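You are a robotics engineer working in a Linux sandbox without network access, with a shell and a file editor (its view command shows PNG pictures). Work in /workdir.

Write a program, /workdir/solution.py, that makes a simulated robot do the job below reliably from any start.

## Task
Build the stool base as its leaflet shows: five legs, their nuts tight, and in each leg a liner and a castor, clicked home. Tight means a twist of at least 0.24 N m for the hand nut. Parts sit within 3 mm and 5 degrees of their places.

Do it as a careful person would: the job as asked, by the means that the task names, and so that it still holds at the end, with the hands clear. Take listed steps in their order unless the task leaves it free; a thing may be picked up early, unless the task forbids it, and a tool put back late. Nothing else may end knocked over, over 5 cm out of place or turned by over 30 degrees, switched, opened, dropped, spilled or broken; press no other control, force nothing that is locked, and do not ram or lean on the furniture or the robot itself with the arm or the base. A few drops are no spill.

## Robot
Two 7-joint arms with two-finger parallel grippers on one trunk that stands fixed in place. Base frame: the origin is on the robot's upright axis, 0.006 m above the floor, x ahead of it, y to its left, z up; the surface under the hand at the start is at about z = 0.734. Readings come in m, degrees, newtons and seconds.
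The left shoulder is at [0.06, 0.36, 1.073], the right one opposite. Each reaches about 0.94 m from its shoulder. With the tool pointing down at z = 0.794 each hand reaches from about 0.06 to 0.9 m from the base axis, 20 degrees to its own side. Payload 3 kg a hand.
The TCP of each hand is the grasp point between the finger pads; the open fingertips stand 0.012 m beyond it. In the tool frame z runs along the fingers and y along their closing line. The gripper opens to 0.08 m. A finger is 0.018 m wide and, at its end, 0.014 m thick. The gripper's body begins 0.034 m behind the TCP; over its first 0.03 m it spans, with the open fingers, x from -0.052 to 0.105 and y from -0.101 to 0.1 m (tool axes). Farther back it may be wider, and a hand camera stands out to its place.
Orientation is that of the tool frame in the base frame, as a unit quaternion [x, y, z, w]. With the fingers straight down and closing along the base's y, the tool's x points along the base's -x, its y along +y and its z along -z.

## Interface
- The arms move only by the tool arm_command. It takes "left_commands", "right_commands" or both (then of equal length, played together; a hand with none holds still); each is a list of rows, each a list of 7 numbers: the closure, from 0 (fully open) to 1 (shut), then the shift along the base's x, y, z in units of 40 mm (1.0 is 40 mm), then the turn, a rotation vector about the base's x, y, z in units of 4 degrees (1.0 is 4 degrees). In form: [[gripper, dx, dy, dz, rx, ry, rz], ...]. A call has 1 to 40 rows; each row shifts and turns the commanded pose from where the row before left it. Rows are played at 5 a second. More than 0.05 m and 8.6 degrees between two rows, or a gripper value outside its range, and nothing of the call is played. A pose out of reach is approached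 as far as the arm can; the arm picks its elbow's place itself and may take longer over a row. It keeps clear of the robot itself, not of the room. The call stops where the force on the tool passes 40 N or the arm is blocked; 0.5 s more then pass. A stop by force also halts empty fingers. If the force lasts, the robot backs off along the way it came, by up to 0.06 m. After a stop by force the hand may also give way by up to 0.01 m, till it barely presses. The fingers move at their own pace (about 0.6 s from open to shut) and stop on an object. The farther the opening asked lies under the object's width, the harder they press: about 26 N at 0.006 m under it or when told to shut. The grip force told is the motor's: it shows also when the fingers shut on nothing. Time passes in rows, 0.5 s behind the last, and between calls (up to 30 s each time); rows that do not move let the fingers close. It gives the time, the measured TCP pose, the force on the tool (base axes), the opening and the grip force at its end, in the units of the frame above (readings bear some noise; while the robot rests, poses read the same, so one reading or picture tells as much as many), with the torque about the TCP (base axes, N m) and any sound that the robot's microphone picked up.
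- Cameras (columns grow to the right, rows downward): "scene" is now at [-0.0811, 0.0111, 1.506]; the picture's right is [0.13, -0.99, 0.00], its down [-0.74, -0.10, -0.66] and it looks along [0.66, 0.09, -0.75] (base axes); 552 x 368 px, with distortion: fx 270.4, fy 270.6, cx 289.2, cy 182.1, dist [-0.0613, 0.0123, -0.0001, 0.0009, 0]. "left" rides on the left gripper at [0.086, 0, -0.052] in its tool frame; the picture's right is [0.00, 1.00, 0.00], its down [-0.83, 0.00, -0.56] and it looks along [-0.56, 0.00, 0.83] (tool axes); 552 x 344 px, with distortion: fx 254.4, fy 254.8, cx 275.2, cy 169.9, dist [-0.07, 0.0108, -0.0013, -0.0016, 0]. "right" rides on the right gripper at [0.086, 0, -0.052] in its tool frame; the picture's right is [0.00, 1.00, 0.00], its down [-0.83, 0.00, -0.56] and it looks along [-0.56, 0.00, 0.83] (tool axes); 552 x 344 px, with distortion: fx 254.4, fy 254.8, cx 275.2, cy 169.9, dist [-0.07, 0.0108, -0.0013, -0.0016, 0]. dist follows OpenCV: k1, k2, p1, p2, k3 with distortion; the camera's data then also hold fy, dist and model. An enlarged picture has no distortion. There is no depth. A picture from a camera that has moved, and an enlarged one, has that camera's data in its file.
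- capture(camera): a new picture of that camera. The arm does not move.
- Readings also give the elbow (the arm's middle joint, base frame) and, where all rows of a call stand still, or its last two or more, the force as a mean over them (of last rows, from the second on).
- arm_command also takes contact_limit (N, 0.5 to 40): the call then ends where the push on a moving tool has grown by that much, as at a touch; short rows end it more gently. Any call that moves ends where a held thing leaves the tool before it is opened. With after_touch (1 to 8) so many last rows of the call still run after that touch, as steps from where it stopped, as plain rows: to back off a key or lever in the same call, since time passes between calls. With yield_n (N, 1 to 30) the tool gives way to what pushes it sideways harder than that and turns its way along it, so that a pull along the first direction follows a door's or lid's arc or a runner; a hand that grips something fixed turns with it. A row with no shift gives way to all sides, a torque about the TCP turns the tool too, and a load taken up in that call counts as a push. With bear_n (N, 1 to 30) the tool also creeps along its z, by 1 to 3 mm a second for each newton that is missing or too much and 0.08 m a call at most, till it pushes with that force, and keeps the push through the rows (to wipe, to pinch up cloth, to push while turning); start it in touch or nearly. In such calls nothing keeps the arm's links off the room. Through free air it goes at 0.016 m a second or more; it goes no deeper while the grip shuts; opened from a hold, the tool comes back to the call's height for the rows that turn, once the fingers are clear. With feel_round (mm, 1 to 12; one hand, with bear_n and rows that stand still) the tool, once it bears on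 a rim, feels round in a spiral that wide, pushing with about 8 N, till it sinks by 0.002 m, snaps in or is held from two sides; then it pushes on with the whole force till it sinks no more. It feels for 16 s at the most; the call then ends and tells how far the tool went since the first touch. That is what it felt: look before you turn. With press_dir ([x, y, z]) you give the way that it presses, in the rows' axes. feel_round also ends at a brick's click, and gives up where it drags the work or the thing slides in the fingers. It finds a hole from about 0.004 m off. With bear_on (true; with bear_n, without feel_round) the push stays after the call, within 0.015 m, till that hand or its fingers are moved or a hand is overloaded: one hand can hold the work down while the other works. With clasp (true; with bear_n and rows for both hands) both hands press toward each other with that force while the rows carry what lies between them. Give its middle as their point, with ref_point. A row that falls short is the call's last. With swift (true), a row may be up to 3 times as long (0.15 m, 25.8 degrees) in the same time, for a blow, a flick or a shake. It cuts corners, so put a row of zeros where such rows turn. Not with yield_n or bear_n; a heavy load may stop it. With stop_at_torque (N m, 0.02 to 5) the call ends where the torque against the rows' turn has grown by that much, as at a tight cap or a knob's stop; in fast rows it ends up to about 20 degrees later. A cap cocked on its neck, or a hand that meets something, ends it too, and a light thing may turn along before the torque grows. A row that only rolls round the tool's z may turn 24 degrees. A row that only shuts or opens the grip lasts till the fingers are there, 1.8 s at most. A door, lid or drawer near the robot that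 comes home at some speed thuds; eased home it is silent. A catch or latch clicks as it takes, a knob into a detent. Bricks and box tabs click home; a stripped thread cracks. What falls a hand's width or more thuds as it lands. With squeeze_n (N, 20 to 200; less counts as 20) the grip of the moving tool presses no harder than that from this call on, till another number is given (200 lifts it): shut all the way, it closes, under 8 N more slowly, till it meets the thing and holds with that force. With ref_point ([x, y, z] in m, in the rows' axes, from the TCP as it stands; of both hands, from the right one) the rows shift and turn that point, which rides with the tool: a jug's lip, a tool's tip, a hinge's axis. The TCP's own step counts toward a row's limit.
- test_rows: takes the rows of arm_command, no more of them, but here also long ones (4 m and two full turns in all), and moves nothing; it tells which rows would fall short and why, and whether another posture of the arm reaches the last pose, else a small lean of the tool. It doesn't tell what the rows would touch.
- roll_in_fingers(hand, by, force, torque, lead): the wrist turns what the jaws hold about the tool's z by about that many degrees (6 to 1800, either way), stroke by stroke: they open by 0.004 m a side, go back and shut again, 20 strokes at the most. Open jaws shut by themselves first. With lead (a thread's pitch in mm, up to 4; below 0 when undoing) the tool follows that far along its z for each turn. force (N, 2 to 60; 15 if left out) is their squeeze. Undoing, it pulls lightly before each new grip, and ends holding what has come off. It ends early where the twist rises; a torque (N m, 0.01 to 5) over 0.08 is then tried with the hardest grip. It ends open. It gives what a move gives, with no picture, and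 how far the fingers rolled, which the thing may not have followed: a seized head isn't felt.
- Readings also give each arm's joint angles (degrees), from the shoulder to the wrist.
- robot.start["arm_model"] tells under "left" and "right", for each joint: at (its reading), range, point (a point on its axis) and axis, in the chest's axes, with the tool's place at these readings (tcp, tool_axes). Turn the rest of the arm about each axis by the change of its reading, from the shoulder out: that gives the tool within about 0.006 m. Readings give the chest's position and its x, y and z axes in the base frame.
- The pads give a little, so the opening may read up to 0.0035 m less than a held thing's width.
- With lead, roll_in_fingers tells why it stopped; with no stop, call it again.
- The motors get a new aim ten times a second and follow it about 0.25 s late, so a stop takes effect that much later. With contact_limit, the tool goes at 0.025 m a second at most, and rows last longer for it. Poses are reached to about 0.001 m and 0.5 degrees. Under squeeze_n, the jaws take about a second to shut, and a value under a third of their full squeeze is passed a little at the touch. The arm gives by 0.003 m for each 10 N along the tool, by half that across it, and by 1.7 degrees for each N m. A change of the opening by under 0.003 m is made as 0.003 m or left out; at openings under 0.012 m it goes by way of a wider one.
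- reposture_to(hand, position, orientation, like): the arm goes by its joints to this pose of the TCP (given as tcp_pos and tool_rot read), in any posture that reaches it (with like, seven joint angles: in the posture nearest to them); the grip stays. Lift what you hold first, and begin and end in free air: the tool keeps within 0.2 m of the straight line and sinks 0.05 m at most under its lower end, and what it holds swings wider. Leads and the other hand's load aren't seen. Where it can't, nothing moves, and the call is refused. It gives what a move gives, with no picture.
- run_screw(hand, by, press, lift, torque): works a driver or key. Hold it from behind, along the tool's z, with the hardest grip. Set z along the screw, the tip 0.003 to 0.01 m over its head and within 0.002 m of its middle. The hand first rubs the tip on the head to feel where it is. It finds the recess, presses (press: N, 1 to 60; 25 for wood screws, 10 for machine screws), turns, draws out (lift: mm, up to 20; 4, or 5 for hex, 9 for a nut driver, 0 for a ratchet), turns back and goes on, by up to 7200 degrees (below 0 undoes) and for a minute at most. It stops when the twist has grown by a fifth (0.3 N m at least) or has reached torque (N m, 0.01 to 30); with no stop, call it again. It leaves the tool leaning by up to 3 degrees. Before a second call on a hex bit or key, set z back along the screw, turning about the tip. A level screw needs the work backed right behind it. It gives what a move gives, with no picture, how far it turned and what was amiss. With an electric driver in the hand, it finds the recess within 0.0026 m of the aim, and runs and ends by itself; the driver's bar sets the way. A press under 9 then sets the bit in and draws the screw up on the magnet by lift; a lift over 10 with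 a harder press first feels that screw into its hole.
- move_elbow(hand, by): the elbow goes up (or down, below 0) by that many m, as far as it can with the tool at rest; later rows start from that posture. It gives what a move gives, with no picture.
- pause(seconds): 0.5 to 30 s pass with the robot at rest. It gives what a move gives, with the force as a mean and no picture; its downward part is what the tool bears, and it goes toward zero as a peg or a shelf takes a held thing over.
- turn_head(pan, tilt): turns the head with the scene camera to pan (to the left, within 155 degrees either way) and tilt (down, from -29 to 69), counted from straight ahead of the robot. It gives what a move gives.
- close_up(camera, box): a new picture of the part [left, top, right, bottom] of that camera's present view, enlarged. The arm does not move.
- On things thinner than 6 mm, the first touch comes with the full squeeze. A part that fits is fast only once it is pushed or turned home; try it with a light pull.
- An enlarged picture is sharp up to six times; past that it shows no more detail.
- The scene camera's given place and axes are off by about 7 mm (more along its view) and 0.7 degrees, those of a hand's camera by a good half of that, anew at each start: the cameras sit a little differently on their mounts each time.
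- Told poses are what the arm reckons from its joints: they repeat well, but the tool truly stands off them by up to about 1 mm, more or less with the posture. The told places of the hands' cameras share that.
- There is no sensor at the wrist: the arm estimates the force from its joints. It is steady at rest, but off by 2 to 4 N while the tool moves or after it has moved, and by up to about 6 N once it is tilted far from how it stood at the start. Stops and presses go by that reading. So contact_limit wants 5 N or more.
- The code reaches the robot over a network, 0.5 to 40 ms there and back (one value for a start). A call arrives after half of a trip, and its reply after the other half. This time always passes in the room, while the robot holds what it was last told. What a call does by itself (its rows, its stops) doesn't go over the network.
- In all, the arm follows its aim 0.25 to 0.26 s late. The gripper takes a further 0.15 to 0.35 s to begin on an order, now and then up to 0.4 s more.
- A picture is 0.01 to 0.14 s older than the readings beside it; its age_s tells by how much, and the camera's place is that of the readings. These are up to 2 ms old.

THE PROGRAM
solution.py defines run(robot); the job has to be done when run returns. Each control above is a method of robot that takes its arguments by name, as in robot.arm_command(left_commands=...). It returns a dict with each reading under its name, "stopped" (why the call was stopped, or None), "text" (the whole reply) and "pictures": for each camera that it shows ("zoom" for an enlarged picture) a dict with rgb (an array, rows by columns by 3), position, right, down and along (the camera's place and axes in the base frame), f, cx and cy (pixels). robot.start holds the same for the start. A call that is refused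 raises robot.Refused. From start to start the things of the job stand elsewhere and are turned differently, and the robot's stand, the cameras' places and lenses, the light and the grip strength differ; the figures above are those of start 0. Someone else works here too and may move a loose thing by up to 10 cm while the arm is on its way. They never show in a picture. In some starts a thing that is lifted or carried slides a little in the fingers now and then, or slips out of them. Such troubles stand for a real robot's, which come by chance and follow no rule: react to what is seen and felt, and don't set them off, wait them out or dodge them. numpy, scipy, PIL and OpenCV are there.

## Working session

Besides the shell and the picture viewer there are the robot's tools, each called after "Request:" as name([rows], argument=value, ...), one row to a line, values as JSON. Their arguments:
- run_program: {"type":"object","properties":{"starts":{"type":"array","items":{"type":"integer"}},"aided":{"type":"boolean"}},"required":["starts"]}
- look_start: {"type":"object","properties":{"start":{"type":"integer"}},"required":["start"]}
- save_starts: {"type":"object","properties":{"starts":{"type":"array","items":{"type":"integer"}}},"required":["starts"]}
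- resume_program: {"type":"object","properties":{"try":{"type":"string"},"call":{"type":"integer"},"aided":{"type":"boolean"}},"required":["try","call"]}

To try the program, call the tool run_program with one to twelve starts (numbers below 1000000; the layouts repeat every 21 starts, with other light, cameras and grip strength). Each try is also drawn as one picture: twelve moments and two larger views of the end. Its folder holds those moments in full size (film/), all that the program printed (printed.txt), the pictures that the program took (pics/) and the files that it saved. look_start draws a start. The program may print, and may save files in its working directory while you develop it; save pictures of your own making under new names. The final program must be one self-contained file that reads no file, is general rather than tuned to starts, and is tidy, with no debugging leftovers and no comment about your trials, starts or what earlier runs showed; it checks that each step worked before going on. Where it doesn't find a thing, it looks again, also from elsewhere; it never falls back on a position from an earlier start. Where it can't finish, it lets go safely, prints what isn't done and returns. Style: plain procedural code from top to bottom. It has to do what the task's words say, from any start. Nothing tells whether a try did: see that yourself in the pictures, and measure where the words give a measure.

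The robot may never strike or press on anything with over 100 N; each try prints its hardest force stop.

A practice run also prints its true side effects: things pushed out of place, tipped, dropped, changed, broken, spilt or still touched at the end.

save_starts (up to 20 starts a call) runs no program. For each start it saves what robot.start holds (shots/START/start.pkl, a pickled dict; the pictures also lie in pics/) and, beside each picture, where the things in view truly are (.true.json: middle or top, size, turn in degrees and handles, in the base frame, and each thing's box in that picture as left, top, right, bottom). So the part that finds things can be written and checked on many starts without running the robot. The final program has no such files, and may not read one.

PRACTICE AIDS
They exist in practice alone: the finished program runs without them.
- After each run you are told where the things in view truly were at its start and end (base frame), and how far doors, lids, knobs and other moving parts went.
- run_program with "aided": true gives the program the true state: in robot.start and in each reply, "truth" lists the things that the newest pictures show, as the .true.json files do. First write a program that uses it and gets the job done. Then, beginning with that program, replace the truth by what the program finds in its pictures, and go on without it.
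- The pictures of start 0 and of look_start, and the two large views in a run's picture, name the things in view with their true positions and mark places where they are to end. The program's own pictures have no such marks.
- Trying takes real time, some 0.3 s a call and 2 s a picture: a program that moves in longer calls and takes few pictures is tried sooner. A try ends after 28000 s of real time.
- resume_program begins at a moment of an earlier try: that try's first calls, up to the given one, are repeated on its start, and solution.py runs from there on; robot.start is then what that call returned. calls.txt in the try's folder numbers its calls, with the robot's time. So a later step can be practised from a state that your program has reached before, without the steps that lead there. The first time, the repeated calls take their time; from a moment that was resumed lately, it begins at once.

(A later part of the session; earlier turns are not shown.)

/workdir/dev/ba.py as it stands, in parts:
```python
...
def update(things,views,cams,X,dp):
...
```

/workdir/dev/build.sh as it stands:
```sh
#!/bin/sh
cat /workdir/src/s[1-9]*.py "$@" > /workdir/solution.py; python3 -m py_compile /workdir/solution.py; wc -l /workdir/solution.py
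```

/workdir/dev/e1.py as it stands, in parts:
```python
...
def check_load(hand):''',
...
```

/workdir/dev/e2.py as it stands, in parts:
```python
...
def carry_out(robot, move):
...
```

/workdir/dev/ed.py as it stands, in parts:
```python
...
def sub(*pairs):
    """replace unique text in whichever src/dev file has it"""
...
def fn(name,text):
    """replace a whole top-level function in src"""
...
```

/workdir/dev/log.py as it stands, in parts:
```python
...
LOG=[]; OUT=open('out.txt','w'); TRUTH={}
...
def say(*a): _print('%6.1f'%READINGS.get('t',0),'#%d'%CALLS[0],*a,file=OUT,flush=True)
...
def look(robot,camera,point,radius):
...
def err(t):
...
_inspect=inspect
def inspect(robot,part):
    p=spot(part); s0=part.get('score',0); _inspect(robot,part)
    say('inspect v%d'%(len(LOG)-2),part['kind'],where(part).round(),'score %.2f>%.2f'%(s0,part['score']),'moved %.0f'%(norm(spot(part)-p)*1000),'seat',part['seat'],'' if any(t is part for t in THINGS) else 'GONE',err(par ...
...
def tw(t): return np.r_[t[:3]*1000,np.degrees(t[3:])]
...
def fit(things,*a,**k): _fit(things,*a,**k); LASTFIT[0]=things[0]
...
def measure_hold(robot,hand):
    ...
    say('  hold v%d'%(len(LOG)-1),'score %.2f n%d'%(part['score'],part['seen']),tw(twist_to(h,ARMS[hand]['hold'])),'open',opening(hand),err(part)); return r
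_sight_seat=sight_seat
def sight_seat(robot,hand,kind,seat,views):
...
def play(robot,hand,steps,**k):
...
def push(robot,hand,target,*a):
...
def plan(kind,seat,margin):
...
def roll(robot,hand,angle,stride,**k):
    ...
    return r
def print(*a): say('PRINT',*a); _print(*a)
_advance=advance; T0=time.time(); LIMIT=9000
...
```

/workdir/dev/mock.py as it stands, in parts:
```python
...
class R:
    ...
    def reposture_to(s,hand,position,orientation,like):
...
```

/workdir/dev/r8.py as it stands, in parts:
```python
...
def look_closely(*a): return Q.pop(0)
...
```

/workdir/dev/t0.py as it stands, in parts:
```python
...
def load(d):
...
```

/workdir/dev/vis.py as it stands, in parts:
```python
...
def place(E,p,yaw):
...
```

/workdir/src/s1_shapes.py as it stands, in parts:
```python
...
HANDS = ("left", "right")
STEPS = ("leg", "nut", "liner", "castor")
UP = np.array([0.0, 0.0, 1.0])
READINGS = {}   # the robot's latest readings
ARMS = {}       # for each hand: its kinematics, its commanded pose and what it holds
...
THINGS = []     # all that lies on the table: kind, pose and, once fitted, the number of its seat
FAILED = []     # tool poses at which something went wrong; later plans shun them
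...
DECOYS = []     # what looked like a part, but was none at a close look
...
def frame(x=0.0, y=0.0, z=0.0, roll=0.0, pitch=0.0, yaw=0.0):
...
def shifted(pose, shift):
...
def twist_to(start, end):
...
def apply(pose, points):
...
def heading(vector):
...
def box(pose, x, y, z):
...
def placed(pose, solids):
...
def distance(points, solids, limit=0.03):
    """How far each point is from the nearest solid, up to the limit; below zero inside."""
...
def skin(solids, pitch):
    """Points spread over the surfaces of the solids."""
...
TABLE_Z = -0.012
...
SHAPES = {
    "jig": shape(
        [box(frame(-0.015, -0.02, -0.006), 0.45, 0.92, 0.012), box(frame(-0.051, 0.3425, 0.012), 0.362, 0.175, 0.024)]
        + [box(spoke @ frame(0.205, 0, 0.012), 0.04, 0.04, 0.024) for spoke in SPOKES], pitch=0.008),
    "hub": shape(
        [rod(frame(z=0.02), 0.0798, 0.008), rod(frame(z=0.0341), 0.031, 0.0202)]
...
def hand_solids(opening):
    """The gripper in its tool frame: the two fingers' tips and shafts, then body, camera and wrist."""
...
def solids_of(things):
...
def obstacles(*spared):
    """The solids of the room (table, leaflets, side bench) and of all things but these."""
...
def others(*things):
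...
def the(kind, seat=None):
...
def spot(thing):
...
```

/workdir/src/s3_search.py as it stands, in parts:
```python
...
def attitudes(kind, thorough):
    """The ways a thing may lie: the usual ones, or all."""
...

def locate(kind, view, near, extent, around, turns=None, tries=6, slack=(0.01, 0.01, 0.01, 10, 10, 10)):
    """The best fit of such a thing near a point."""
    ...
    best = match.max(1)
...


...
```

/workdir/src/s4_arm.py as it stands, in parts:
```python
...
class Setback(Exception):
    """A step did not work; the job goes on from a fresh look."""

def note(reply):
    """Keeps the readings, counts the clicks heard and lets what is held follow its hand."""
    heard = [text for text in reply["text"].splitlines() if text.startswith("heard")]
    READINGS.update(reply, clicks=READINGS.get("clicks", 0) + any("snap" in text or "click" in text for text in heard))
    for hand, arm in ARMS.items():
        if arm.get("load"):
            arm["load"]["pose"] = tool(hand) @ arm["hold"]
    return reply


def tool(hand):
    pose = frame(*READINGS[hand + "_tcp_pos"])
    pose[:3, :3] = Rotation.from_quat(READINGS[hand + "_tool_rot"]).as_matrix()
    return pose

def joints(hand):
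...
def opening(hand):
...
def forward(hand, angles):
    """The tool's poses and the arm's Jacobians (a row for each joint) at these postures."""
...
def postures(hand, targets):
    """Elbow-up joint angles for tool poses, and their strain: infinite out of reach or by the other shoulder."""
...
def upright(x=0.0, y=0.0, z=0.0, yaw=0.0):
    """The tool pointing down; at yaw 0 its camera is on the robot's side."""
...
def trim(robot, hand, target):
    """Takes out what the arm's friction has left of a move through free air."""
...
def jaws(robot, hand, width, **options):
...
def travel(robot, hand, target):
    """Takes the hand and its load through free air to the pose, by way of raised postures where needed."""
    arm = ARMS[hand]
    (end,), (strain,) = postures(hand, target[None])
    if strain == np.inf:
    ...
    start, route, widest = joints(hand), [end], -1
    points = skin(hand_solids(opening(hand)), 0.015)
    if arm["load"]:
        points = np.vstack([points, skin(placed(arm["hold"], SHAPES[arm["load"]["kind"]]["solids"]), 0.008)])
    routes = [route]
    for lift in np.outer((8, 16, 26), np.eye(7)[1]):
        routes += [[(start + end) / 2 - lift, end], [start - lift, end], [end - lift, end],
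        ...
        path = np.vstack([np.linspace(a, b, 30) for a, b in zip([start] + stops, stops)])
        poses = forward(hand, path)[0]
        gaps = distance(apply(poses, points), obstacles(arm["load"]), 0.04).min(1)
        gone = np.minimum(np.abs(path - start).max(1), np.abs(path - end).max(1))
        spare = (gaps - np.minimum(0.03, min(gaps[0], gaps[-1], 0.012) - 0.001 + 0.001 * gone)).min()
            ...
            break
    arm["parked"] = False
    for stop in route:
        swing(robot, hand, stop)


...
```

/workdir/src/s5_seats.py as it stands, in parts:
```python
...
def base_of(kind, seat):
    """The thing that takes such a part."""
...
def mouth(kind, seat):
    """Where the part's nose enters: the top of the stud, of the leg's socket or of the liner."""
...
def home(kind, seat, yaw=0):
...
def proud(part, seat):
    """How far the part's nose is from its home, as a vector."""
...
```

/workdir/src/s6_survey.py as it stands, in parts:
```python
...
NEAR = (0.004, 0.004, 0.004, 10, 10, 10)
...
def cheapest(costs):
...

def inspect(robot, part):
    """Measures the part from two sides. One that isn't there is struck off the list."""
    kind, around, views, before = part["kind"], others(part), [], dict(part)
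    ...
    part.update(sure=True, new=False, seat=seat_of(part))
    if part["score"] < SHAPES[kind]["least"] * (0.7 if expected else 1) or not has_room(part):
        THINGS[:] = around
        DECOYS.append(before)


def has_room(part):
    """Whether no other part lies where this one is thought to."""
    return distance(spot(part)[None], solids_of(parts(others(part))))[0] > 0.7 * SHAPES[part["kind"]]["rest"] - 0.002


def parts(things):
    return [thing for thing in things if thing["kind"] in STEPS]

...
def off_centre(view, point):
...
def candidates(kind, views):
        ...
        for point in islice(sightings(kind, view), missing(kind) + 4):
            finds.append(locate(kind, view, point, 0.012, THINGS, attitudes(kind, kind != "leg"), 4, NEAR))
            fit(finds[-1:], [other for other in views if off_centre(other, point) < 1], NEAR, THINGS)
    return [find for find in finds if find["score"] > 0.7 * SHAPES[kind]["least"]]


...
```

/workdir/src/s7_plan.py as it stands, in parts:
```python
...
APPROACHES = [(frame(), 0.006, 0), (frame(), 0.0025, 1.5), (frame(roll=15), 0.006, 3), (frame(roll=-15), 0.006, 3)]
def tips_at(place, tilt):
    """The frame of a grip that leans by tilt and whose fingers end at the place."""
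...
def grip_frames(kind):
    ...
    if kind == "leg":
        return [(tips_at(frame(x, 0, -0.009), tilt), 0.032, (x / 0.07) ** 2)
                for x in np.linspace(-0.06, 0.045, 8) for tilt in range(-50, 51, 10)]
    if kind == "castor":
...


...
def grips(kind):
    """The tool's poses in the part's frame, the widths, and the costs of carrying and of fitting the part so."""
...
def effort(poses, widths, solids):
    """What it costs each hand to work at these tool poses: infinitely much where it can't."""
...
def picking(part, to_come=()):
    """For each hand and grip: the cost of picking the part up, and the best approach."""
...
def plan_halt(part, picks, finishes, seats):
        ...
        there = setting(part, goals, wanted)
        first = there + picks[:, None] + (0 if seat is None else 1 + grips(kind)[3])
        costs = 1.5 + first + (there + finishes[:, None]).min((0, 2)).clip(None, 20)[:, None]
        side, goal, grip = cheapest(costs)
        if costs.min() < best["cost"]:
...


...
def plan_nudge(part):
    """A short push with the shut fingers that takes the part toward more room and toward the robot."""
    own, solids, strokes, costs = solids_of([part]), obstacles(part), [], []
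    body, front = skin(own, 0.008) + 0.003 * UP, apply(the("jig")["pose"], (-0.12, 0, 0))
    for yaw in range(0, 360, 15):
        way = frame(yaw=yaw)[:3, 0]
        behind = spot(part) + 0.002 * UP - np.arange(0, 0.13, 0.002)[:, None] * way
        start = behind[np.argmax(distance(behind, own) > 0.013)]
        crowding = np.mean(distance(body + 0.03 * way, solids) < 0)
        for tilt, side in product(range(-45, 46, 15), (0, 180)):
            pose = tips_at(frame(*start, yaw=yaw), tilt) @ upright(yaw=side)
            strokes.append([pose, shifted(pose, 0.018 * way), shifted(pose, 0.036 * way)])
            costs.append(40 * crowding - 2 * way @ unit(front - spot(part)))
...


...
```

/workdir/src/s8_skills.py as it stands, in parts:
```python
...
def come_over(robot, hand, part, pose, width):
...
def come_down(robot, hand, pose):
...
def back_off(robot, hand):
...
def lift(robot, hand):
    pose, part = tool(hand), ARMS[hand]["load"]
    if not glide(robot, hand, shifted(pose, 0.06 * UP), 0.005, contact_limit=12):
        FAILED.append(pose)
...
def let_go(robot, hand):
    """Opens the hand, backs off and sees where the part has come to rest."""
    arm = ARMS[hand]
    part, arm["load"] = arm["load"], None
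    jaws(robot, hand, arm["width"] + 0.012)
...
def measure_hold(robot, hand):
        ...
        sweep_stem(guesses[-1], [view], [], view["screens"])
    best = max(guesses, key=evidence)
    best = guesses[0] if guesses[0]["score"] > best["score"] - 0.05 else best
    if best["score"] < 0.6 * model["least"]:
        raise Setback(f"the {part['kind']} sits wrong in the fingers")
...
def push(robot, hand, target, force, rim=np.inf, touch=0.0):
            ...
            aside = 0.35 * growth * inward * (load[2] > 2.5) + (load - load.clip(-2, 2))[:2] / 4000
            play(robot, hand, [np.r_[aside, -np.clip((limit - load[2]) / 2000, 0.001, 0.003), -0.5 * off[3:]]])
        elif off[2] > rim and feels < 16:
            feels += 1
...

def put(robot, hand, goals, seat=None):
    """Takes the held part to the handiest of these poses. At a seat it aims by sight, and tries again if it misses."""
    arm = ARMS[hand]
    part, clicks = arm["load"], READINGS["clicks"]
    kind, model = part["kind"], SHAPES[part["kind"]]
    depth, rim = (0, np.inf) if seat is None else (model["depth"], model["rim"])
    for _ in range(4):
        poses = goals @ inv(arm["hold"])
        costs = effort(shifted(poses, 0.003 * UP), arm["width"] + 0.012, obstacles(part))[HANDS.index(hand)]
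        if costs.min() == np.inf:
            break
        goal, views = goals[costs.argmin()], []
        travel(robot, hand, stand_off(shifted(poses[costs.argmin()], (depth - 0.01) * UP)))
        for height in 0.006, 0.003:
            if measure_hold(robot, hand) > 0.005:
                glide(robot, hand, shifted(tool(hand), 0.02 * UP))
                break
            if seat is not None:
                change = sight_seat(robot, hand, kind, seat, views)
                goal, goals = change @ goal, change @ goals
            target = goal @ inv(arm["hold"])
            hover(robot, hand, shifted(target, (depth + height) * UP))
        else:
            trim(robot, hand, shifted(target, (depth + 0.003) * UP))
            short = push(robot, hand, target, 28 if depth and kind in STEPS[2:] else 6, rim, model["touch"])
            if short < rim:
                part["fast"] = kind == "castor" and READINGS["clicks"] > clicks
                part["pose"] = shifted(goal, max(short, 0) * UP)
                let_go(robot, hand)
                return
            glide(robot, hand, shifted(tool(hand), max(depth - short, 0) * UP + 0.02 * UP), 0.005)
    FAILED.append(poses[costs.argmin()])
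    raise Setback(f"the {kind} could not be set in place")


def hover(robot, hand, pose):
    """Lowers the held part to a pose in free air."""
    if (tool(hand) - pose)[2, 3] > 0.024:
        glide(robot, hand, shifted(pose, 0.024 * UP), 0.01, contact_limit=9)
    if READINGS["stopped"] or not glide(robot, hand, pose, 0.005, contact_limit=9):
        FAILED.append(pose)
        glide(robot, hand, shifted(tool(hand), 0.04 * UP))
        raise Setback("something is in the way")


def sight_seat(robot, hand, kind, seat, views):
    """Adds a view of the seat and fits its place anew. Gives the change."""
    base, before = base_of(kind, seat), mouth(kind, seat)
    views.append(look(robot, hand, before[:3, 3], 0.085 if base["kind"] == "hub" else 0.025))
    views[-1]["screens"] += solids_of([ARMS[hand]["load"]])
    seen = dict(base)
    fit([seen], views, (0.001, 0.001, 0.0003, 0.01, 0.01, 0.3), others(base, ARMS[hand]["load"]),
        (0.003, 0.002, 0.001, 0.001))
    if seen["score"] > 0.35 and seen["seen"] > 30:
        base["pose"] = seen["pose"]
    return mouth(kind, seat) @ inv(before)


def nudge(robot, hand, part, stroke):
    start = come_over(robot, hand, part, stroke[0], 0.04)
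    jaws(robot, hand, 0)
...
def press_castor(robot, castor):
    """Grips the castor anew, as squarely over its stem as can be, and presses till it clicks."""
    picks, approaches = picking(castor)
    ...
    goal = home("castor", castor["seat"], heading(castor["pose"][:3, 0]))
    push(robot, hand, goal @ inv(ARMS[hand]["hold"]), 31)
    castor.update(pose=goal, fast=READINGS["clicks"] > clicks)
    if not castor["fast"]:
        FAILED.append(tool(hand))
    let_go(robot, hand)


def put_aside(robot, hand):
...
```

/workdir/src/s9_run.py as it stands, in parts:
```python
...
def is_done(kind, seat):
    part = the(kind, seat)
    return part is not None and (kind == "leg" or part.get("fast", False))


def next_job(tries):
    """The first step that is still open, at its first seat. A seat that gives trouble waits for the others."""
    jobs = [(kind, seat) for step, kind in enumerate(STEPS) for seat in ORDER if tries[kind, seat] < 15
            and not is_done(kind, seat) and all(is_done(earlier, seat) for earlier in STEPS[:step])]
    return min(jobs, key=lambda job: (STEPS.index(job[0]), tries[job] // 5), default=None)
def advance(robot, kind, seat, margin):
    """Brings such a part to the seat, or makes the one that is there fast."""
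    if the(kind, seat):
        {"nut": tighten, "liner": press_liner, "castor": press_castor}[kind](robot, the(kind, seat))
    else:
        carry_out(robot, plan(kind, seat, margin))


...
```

```bash
cd /workdir/dev; cp -r ../src ../src_bak_024; cat > e8.py <<'E'
from ed import *
fn('note','''
def note(reply):
    """Keeps the readings, counts the clicks heard and lets what is held follow its hand."""
    heard = " ".join(text for text in reply["text"].splitlines() if text.startswith("heard"))
    READINGS.update(reply, clicks=READINGS.get("clicks", 0) + ("snap" in heard or "click" in heard))
    for hand, arm in ARMS.items():
        if arm.get("load"):
            arm["load"]["pose"] = tool(hand) @ arm["hold"]
        for seat in range(5) if "pop" in heard else ():
            pulled = the("castor", seat) or the("liner", seat)
            if pulled and norm(spot(pulled) - tool(hand)[:3, 3]) < 0.2:
                pulled.update(fast=False, sure=False)
    return reply
''')
fn('glide','''
def steps_to(start, end, stride):
    twist = twist_to(start, end)
    count = min(40, 1 + int(max(norm(twist[:3]) / stride, np.degrees(norm(twist[3:])) / 7)))
    return [twist / count] * count


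def glide(robot, hand, target, stride=0.015, **options):
    """Goes straight to the pose. Tells whether it got there without being stopped."""
    return not play(robot, hand, steps_to(ARMS[hand]["aim"], target, stride), **options)["stopped"]
''')
fn('swing','''
def swing(robot, hand, angles, splits=3):
    """Goes to the posture by the joints. A way that is refused or curves much is gone in halves."""
    way = forward(hand, np.linspace(joints(hand), angles, 9))[0]
    pose, points = way[-1], way[:, :3, 3]
    bulge = norm(points - np.linspace(points[0], points[-1], 9), axis=1).max()
    sag = min(points[0, 2], points[-1, 2]) - points[:, 2].min()
    if bulge < 0.1 and sag < 0.02 or not splits:
        try:
            reply = note(robot.reposture_to(hand=hand, position=points[-1].tolist(), like=angles.tolist(),
                                            orientation=Rotation.from_matrix(pose[:3, :3]).as_quat().tolist()))
            ARMS[hand]["aim"] = tool(hand) if reply["stopped"] else pose
            check_load(hand)
            if reply["stopped"]:
                raise Setback(f"the {hand} arm was stopped on its way")
            return
        except robot.Refused as refusal:
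            if not splits:
                FAILED.append(pose)
                raise Setback(f"the {hand} arm has no way there ({refusal})")
    for stop in (joints(hand) + angles) / 2, angles:
        swing(robot, hand, stop, splits - 1)


def gaps_along(hand, poses):
    """How near the hand and its load come to anything at each of these tool poses."""
    arm = ARMS[hand]
    points = skin(hand_solids(opening(hand)), 0.015)
    if arm["load"]:
        points = np.vstack([points, skin(placed(arm["hold"], SHAPES[arm["load"]["kind"]]["solids"]), 0.008)])
    return distance(apply(poses, points), obstacles(arm["load"]), 0.06).min(1)
''')
sub('''    points = skin(hand_solids(opening(hand)), 0.015)
    if arm["load"]:
        points = np.vstack([points, skin(placed(arm["hold"], SHAPES[arm["load"]["kind"]]["solids"]), 0.008)])
    routes = [route]
''','''    routes = [route]
''','''        poses = forward(hand, path)[0]
        gaps = distance(apply(poses, points), obstacles(arm["load"]), 0.04).min(1)
''','''        gaps = gaps_along(hand, forward(hand, path)[0])
''','''    arm = ARMS[hand]
    (end,), (strain,)''','''    (end,), (strain,)''','''    arm["parked"] = False
    for stop in route:
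        swing(robot, hand, stop)
''','''    ARMS[hand]["parked"] = False
    for stop in route:
        swing(robot, hand, stop)


def carry(robot, hand, target):
    """Takes the held part to the pose gently, as straight as can be and low over what is known to lie between."""
    start, end = ARMS[hand]["aim"], postures(hand, target[None])[0][0]
    clear = 0.06 if any(map(missing, STEPS)) else 0.015 + 0.1 * SHAPES[ARMS[hand]["load"]["kind"]]["radius"]
    count = 2 + int(max(norm((target - start)[:3, 3]) / 0.015, np.abs(end - joints(hand)).max() / 5))
    ranks, straight = np.arange(count), np.linspace(start[:3, 3], target[:3, 3], count)
    for curve in 0, 0.5, 1:
        way = forward(hand, np.linspace(joints(hand), end, count))[0]
        way[:, :3, 3] = straight + (way[:, :3, 3] - straight) * (curve, curve, 0)
        low = ranks
        for _ in range(30):
            low = low[gaps_along(hand, way[low]) < clear] if len(low) else low
            way[low, 2, 3] += 0.005
        way[:, 2, 3] = (way[:, 2, 3] - 0.015 * (np.abs(ranks - ranks[:, None]) - 1).clip(0)).max(1)
        angles, strain = postures(hand, way)
        if not len(low) and strain.max() < np.inf and np.abs(np.diff(angles, axis=0)).max() < 30:
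            steps = [step for a, b in zip([start, *way], [*way, target]) for step in steps_to(a, b, 0.022)]
            for first in range(0, len(steps), 40):
                if play(robot, hand, steps[first:first + 40])["stopped"]:
                    FAILED.append(target)
                    raise Setback(f"the {hand} arm was stopped on its way")
            break
    if np.abs(end - joints(hand)).max() > 10 or norm((tool(hand) - target)[:3, 3]) > 0.005:
        travel(robot, hand, target)
''',
# push
'''            play(robot, hand, [np.r_[aside, -np.clip((limit - load[2]) / 2000, 0.001, 0.003), -0.5 * off[3:]]])
''','''            down = np.clip((limit - load[2]) / 2000, 0.001, 0.003 if off[2] > 0.007 else 0.002)
            play(robot, hand, [np.r_[aside, -down, -0.5 * off[3:]]])
''',
'''shifted(pose, 0.06 * UP), 0.005, contact_limit=12)''','''shifted(pose, (SHAPES[part["kind"]]["depth"] + 0.012) * UP), 0.005, contact_limit=12)''',
# grips
'''        return [(tips_at(frame(x, 0, -0.009), tilt), 0.032, (x / 0.07) ** 2)
                for x in np.linspace(-0.06, 0.045, 8) for tilt in range(-50, 51, 10)]''',
'''        return [(tips_at(frame(x, 0, z), tilt), 0.032, (x / 0.07) ** 2 + extra) for z, extra in ((-0.009, 0), (-0.003, 2))
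                for x in np.linspace(-0.06, 0.045, 8) for tilt in range(-50, 51, 10)]''',
# halts
'''        first = there + picks[:, None] + (0 if seat is None else 1 + grips(kind)[3])
''','''        first = there + picks[:, None] + (0 if seat is None else 1 + grips(kind)[3])
        first += 1.5 * norm(goals[0, :3, 3] - spot(part))
''','''costs = 1.5 + first + (there''','''costs = 1.2 + first + (there''',
# nudge
'''        crowding = np.mean(distance(body + 0.03 * way, solids) < 0)
        for tilt, side in product(range(-45, 46, 15), (0, 180)):
''','''        crowding = np.mean(distance(body + 0.03 * way, solids) < 0)
        before, after = distance(spot(part) + np.outer((0, 0.03), way), inland, 1.0)
        for tilt, side in product(range(-45, 46, 15), (0, 180)) if after < max(before, 0) else ():
''','''apply(the("jig")["pose"], (-0.12, 0, 0))
''','''apply(the("jig")["pose"], (-0.12, 0, 0))
    inland = placed(the("jig")["pose"], [box(frame(), 0.4, 0.84, 1)])
''','''toward more room and toward the robot."""''','''toward more room and better reach, never to an edge."""''',
# candidates
'''            finds.append(locate(kind, view, point, 0.012, THINGS, attitudes(kind, kind != "leg"), 4, NEAR))
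            fit(finds[-1:], [other for other in views if off_centre(other, point) < 1], NEAR, THINGS)
''','''            finds.append(max((locate(kind, view, point, 0.012, THINGS, attitudes(kind, thorough), 4, NEAR)
                              for thorough in {"leg": [False], "castor": [False, True]}.get(kind, [True])), key=evidence))
            fit(finds[-1:], [other for other in views if off_centre(other, point) < 1], NEAR, THINGS)
''',
'''def inspect(robot, part):
    """Measures the part from two sides. One that isn't there is struck off the list."""''',
'''def inspect(robot, part, follow=True):
    """Measures the part from two sides, once more if it turns up far off. One that isn't there is struck off."""''',
'''    if part["score"] < SHAPES[kind]["least"] * (0.7 if expected else 1) or not has_room(part):
        THINGS[:] = around
        DECOYS.append(before)
''','''    strayed = max(off_centre(view, spot(part)) for view in views) > 0.7
    if part["score"] < SHAPES[kind]["least"] * (0.7 if expected else 1) or not has_room(part) or strayed and not follow:
        THINGS[:] = around
        DECOYS.append(before)
    elif strayed:
        part["new"] = True
        inspect(robot, part, False)
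''',
'''def inspect(robot,part):
    p=spot(part); s0=part.get('score',0); _inspect(robot,part)''','''def inspect(robot,part,*a):
    p=spot(part); s0=part.get('score',0); _inspect(robot,part,*a)''')
fn('has_room','''
def has_room(part):
    """Whether the part is thought to lie above the table, where no other part does."""
    gap = distance(spot(part)[None], solids_of(parts(others(part))))[0]
    height = (spot(part) - spot(the("jig")))[2] - TABLE_Z
    return min(gap, height + 0.006) > 0.7 * SHAPES[part["kind"]]["rest"] - 0.002
''')
fn('put','''
def put(robot, hand, goals, seat=None):
    """Takes the held part to the handiest of these poses. At a seat it aims by sight, and tries again if it misses."""
    arm = ARMS[hand]
    part, clicks = arm["load"], READINGS["clicks"]
    kind, model = part["kind"], SHAPES[part["kind"]]
    depth, rim, heights = (0, np.inf, [0.007]) if seat is None else (model["depth"], model["rim"], [0.006, 0.003])
    for _ in range(4):
        poses = goals @ inv(arm["hold"])
        costs = effort(shifted(poses, 0.003 * UP), arm["width"] + 0.012, obstacles(part))[HANDS.index(hand)]
        if costs.min() == np.inf:
            break
        goal, views = goals[costs.argmin()], []
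        carry(robot, hand, shifted(poses[costs.argmin()], (depth + 0.028) * UP))
        for height in heights:
            if measure_hold(robot, hand) > (0.005 if depth else 0.01):
                glide(robot, hand, shifted(tool(hand), 0.01 * UP))
                break
            if seat is not None:
                change = sight_seat(robot, hand, kind, seat, views)
                goal, goals = change @ goal, change @ goals
            target = goal @ inv(arm["hold"])
            hover(robot, hand, shifted(target, (depth + height) * UP))
        else:
            trim(robot, hand, shifted(target, (depth + height) * UP))
            short = push(robot, hand, target, 28 if depth and kind in STEPS[2:] else 6, rim, model["touch"])
            if short < rim:
                part["fast"] = kind == "castor" and READINGS["clicks"] > clicks
                part["pose"] = shifted(goal, max(short, 0) * UP)
                let_go(robot, hand)
                return
            glide(robot, hand, shifted(tool(hand), max(depth - short, 0) * UP + 0.02 * UP), 0.005)
    FAILED.append(poses[costs.argmin()])
    raise Setback(f"the {kind} could not be set in place")
''')
fn('hover','''
def hover(robot, hand, pose):
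    """Lowers the held part to a pose in free air."""
    if not glide(robot, hand, pose, 0.005, contact_limit=9):
        FAILED.append(pose)
        glide(robot, hand, shifted(tool(hand), 0.04 * UP))
        raise Setback("something is in the way")
''')
fn('sight_seat','''
def sight_seat(robot, hand, kind, seat, views):
    """Adds a view of the seat and fits its place anew, as the hub has some play on the jig. Gives the change."""
    base, before, hub = base_of(kind, seat), mouth(kind, seat), the("hub")["pose"]
    views.append(look(robot, hand, before[:3, 3], 0.085 if base["kind"] == "hub" else 0.025))
    views[-1]["screens"] += solids_of([ARMS[hand]["load"]])
    guesses = [dict(base, pose=hub @ frame(yaw=yaw) @ inv(hub) @ base["pose"]) for yaw in (0, -0.8, 0.8, -1.6, 1.6)]
    for guess in guesses:
        fit([guess], views, (0.001, 0.001, 0.0003, 0.01, 0.01, 0.3), others(base, ARMS[hand]["load"]),
            (0.003, 0.002, 0.001, 0.001))
    seen = likeliest(guesses)
    if seen["score"] > 0.35 and seen["seen"] > 30:
        base["pose"] = seen["pose"]
    return mouth(kind, seat) @ inv(before)
''')
sub('''    best = max(guesses, key=evidence)
    best = guesses[0] if guesses[0]["score"] > best["score"] - 0.05 else best
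''','''    best = likeliest(guesses)
''','''def locate(''','''def likeliest(guesses):
    """The first of these fits, unless another is clearly better."""
    best = max(guesses, key=evidence)
    return best if best["score"] > guesses[0]["score"] + 0.05 else guesses[0]


def locate(''')
fn('tighten','''
def come_onto(robot, nut, wound):
    """Brings a hand's open fingers round the nut, its wrist wound that far from mid-range. Gives the hand."""
    middle = frame(*spot(nut), yaw=heading(nut["pose"][:3, 0]))
    poses = np.array([middle @ upright(z=0.006, yaw=yaw) for yaw in np.arange(22.5, 360, 45)])
    hand, _ = handiest(poses, 0.041, nut)
    pose = poses[np.abs(postures(hand, poses)[0][:, 6] + 45 - wound * ARMS[hand]["sense"]).argmin()]
    come_down(robot, hand, come_over(robot, hand, nut, pose, 0.041))
    return hand


def come_off(robot, hand, nut):
    nut["pose"] = tool(hand) @ inv(upright(z=0.006, yaw=22.5))
    jaws(robot, hand, 0.041)
    back_off(robot, hand)
    inspect(robot, nut)


def tighten(robot, nut):
    """Spins the nut down with a light grip; then, with a firm one, it has to stand a slow twist of 0.4 N m."""
    hand = come_onto(robot, nut, -135)
    lowest, turned, snug = spot(the("hub"))[2] + 0.06, 0, False
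    for _ in range(18):
        jaws(robot, hand, 0, squeeze_n=200 if snug else 20)
        if abs(opening(hand) - 0.03) > 0.004:
            break
        if not snug:
            play(robot, hand, [np.r_[0, 0, np.clip(lowest - tool(hand)[2, 3], -0.001, 0), 0, 0, 0]])
        angle, stride = (15, 1.5) if snug else (260 - turned, 22.5)
        turned += roll(robot, hand, angle, stride, stop_at_torque=0.4 if snug else 0.3)
        resisted = "torque" in str(READINGS["stopped"])
        nut["fast"], snug = snug and resisted, resisted
        if nut["fast"] or READINGS["stopped"] and not resisted:
            break
        jaws(robot, hand, 0.041)
        turned += roll(robot, hand, min(245 - turned, 0) if snug else -45 * round(turned / 45), 22.5)
    come_off(robot, hand, nut)
    nut["fast"] &= nut["seat"] is not None and proud(nut, nut["seat"])[2] < -0.006


def slacken(robot, nut):
    hand = come_onto(robot, nut, 45)
    jaws(robot, hand, 0, squeeze_n=200)
    nut["fast"] = False
    roll(robot, hand, -90, 6)
    come_off(robot, hand, nut)


def measure_skew(robot, leg):
    """How far the leg's socket stands to the side of its place. The nuts show where the studs are that they hide."""
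    hub, nuts = the("hub"), [thing for thing in THINGS if thing["kind"] == "nut" and thing.get("fast")]
    views = [look_closely(robot, apply(leg["pose"], (-0.05, 0, 0)), 0.15, leg)]
    views += [look(robot, views[0]["camera"], spot(thing), 0.1) for thing in (hub, leg)]
    fit([hub, leg, *nuts], views, (0.002, 0.002, 0.0003, 0.01, 0.01, 2), THINGS, (0.006, 0.004, 0.003, 0.002, 0.001, 0.001))
    aside = [apply(inv(home("nut", nut["seat"])), spot(nut))[1] for nut in nuts]
    hub["pose"] = hub["pose"] @ frame(yaw=np.degrees(sum(aside) / 5 / 0.055))
    return apply(inv(home("leg", leg["seat"])) @ leg["pose"], (0.08, 0, 0))[1]


def straighten(robot, leg):
    """Checks the leg under its tight nut. If it is askew, slackens the nut and turns the leg right."""
    seat, skew = leg["seat"], measure_skew(robot, leg)
    leg["fast"] = abs(skew) < 0.0028 + 0.001 * leg.get("reworked", 0)
    if not leg["fast"]:
        leg["reworked"] = leg.get("reworked", 0) + 1
        picks, approaches = picking(leg)
        side, grip = cheapest(picks - 20 * grips("leg")[0][:, 0, 3])
        if picks.min() == np.inf:
            raise Setback("no hand gets at the leg")
        slacken(robot, the("nut", seat))
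        grasp(robot, HANDS[side], leg, grip, APPROACHES[approaches[side, grip]])
        target = ARMS[HANDS[side]]["source"] @ frame(-0.08, yaw=np.degrees(-skew / 0.16)) @ frame(0.08) @ grips("leg")[0][grip]
        glide(robot, HANDS[side], target, 0.001, contact_limit=8)
        trim(robot, HANDS[side], target)
        let_go(robot, HANDS[side])
''')
sub('''    return part is not None and (kind == "leg" or part.get("fast", False))
''','''    if part and kind == "nut" and not the("leg", seat).get("fast"):
        return False
    return part is not None and (kind == "leg" or part.get("fast", False))
''','''    if the(kind, seat):
        {"nut": tighten, "liner": press_liner, "castor": press_castor}[kind](robot, the(kind, seat))
    else:
        carry_out(robot, plan(kind, seat, margin))
''','''    part = the(kind, seat)
    if not part:
        carry_out(robot, plan(kind, seat, margin))
    elif not part.get("fast"):
        {"nut": tighten, "liner": press_liner, "castor": press_castor}[kind](robot, part)
    else:
        straighten(robot, the("leg", seat))
''','''    push(robot, hand, goal @ inv(ARMS[hand]["hold"]), 31)
    castor.update(pose=goal, fast=READINGS["clicks"] > clicks)
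''','''    push(robot, hand, goal @ inv(ARMS[hand]["hold"]), 31)
    holds = False
    if READINGS["clicks"] == clicks:
        holds = not glide(robot, hand, shifted(tool(hand), 0.008 * UP), 0.0005, contact_limit=7)
        push(robot, hand, goal @ inv(ARMS[hand]["hold"]), 31)
    castor.update(pose=goal, fast=holds or READINGS["clicks"] > clicks)
''','''and presses till it clicks."""''','''and presses till it clicks or stands a light pull."""''')
E
python3 e8.py; sh build.sh log.py
```

```text
1785 /workdir/solution.py
```

```bash
cd /workdir/dev; cat > e9.py <<'E'
from ed import *
sub('''            low = low[gaps_along(hand, way[low]) < clear] if len(low) else low
''','''            low = low[gaps_along(hand, way[low]) < clear]
            if not len(low):
                break
''','''abs(skew) < 0.0028 + 0.001 * leg.get("reworked", 0)''','''abs(skew) < min(0.0028 + 0.001 * leg.get("reworked", 0), 0.006)''',
'''def print(*a):''','''_carry=carry; _travel=travel; CARRY=[0]
def travel(robot,hand,target):
    if ARMS[hand]['load']: say('  TRAVEL loaded, off %.0f mm'%(norm((tool(hand)-target)[:3,3])*1000),(postures(hand,target[None])[0][0]-joints(hand)).round())
    _travel(robot,hand,target)
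def carry(robot,hand,target):
    t=READINGS['t']; d=norm((tool(hand)-target)[:3,3]); _carry(robot,hand,target); say('  carry %.0f mm %.0f s'%(d*1000,READINGS['t']-t),tw(twist_to(target,tool(hand))))
_measure_skew=measure_skew
def measure_skew(robot,leg):
    r=_measure_skew(robot,leg); say('  skew v%d'%(len(LOG)-3),leg['seat'],'%.1f'%(r*1000),'score %.2f hub %.2f'%(leg['score'],the('hub')['score']),tw(twist_to(the('jig')['pose'],the('hub')['pose']))[[0,1,5]],'centre %.1f'%(1000*(inv(home('leg',leg['seat']))@leg['pose'])[1,3]),
        np.array([1000*apply(inv(home('nut',n['seat'])),spot(n))[1] for n in THINGS if n['kind']=='nut' and n.get('fast')]),err(leg)); return r
def print(*a):''')
E
python3 e9.py; sh build.sh log.py; time python3 mock.py ../runs/017_start42 | tail; grep -E "TRAVEL|skew" /tmp/out.txt | head -20 | cut -c1-200
```

```text
1797 /workdir/solution.py
leg 4: the leg could not be set in place
The stool base is built.
   0.0 #628   skew v130 2 -0.0 score 0.70 hub 0.70 [ 0.1 -0.2  0. ] centre -0.0 [0.] err [-43.6 275.1  23.9] tilt 0/0
   0.0 #729   skew v145 3 -0.0 score 0.70 hub 0.70 [ 0.1 -0.2  0. ] centre -0.0 [0. 0.] err [-31.1 433.3  25.6] tilt 0/0
   0.0 #830   skew v160 4 -0.0 score 0.70 hub 0.70 [ 0.1 -0.2  0. ] centre -0.0 [-0.  0.  0.] err [ 61.2 486.   23.9] tilt 0/0
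   0.0 #931   skew v175 1 -0.0 score 0.70 hub 0.70 [ 0.1 -0.2  0. ] centre -0.0 [-0.  0.  0.  0.] err [ 41.1 230.   23.9] tilt 0/0
   0.0 #1032   skew v190 0 -0.0 score 0.70 hub 0.70 [ 0.1 -0.2  0. ] centre -0.0 [-0. -0.  0.  0.  0.] err [ 28.2 360.3  23.9] tilt 0/0
real	2m6.723s
user	1m52.992s
sys	0m1.447s
```

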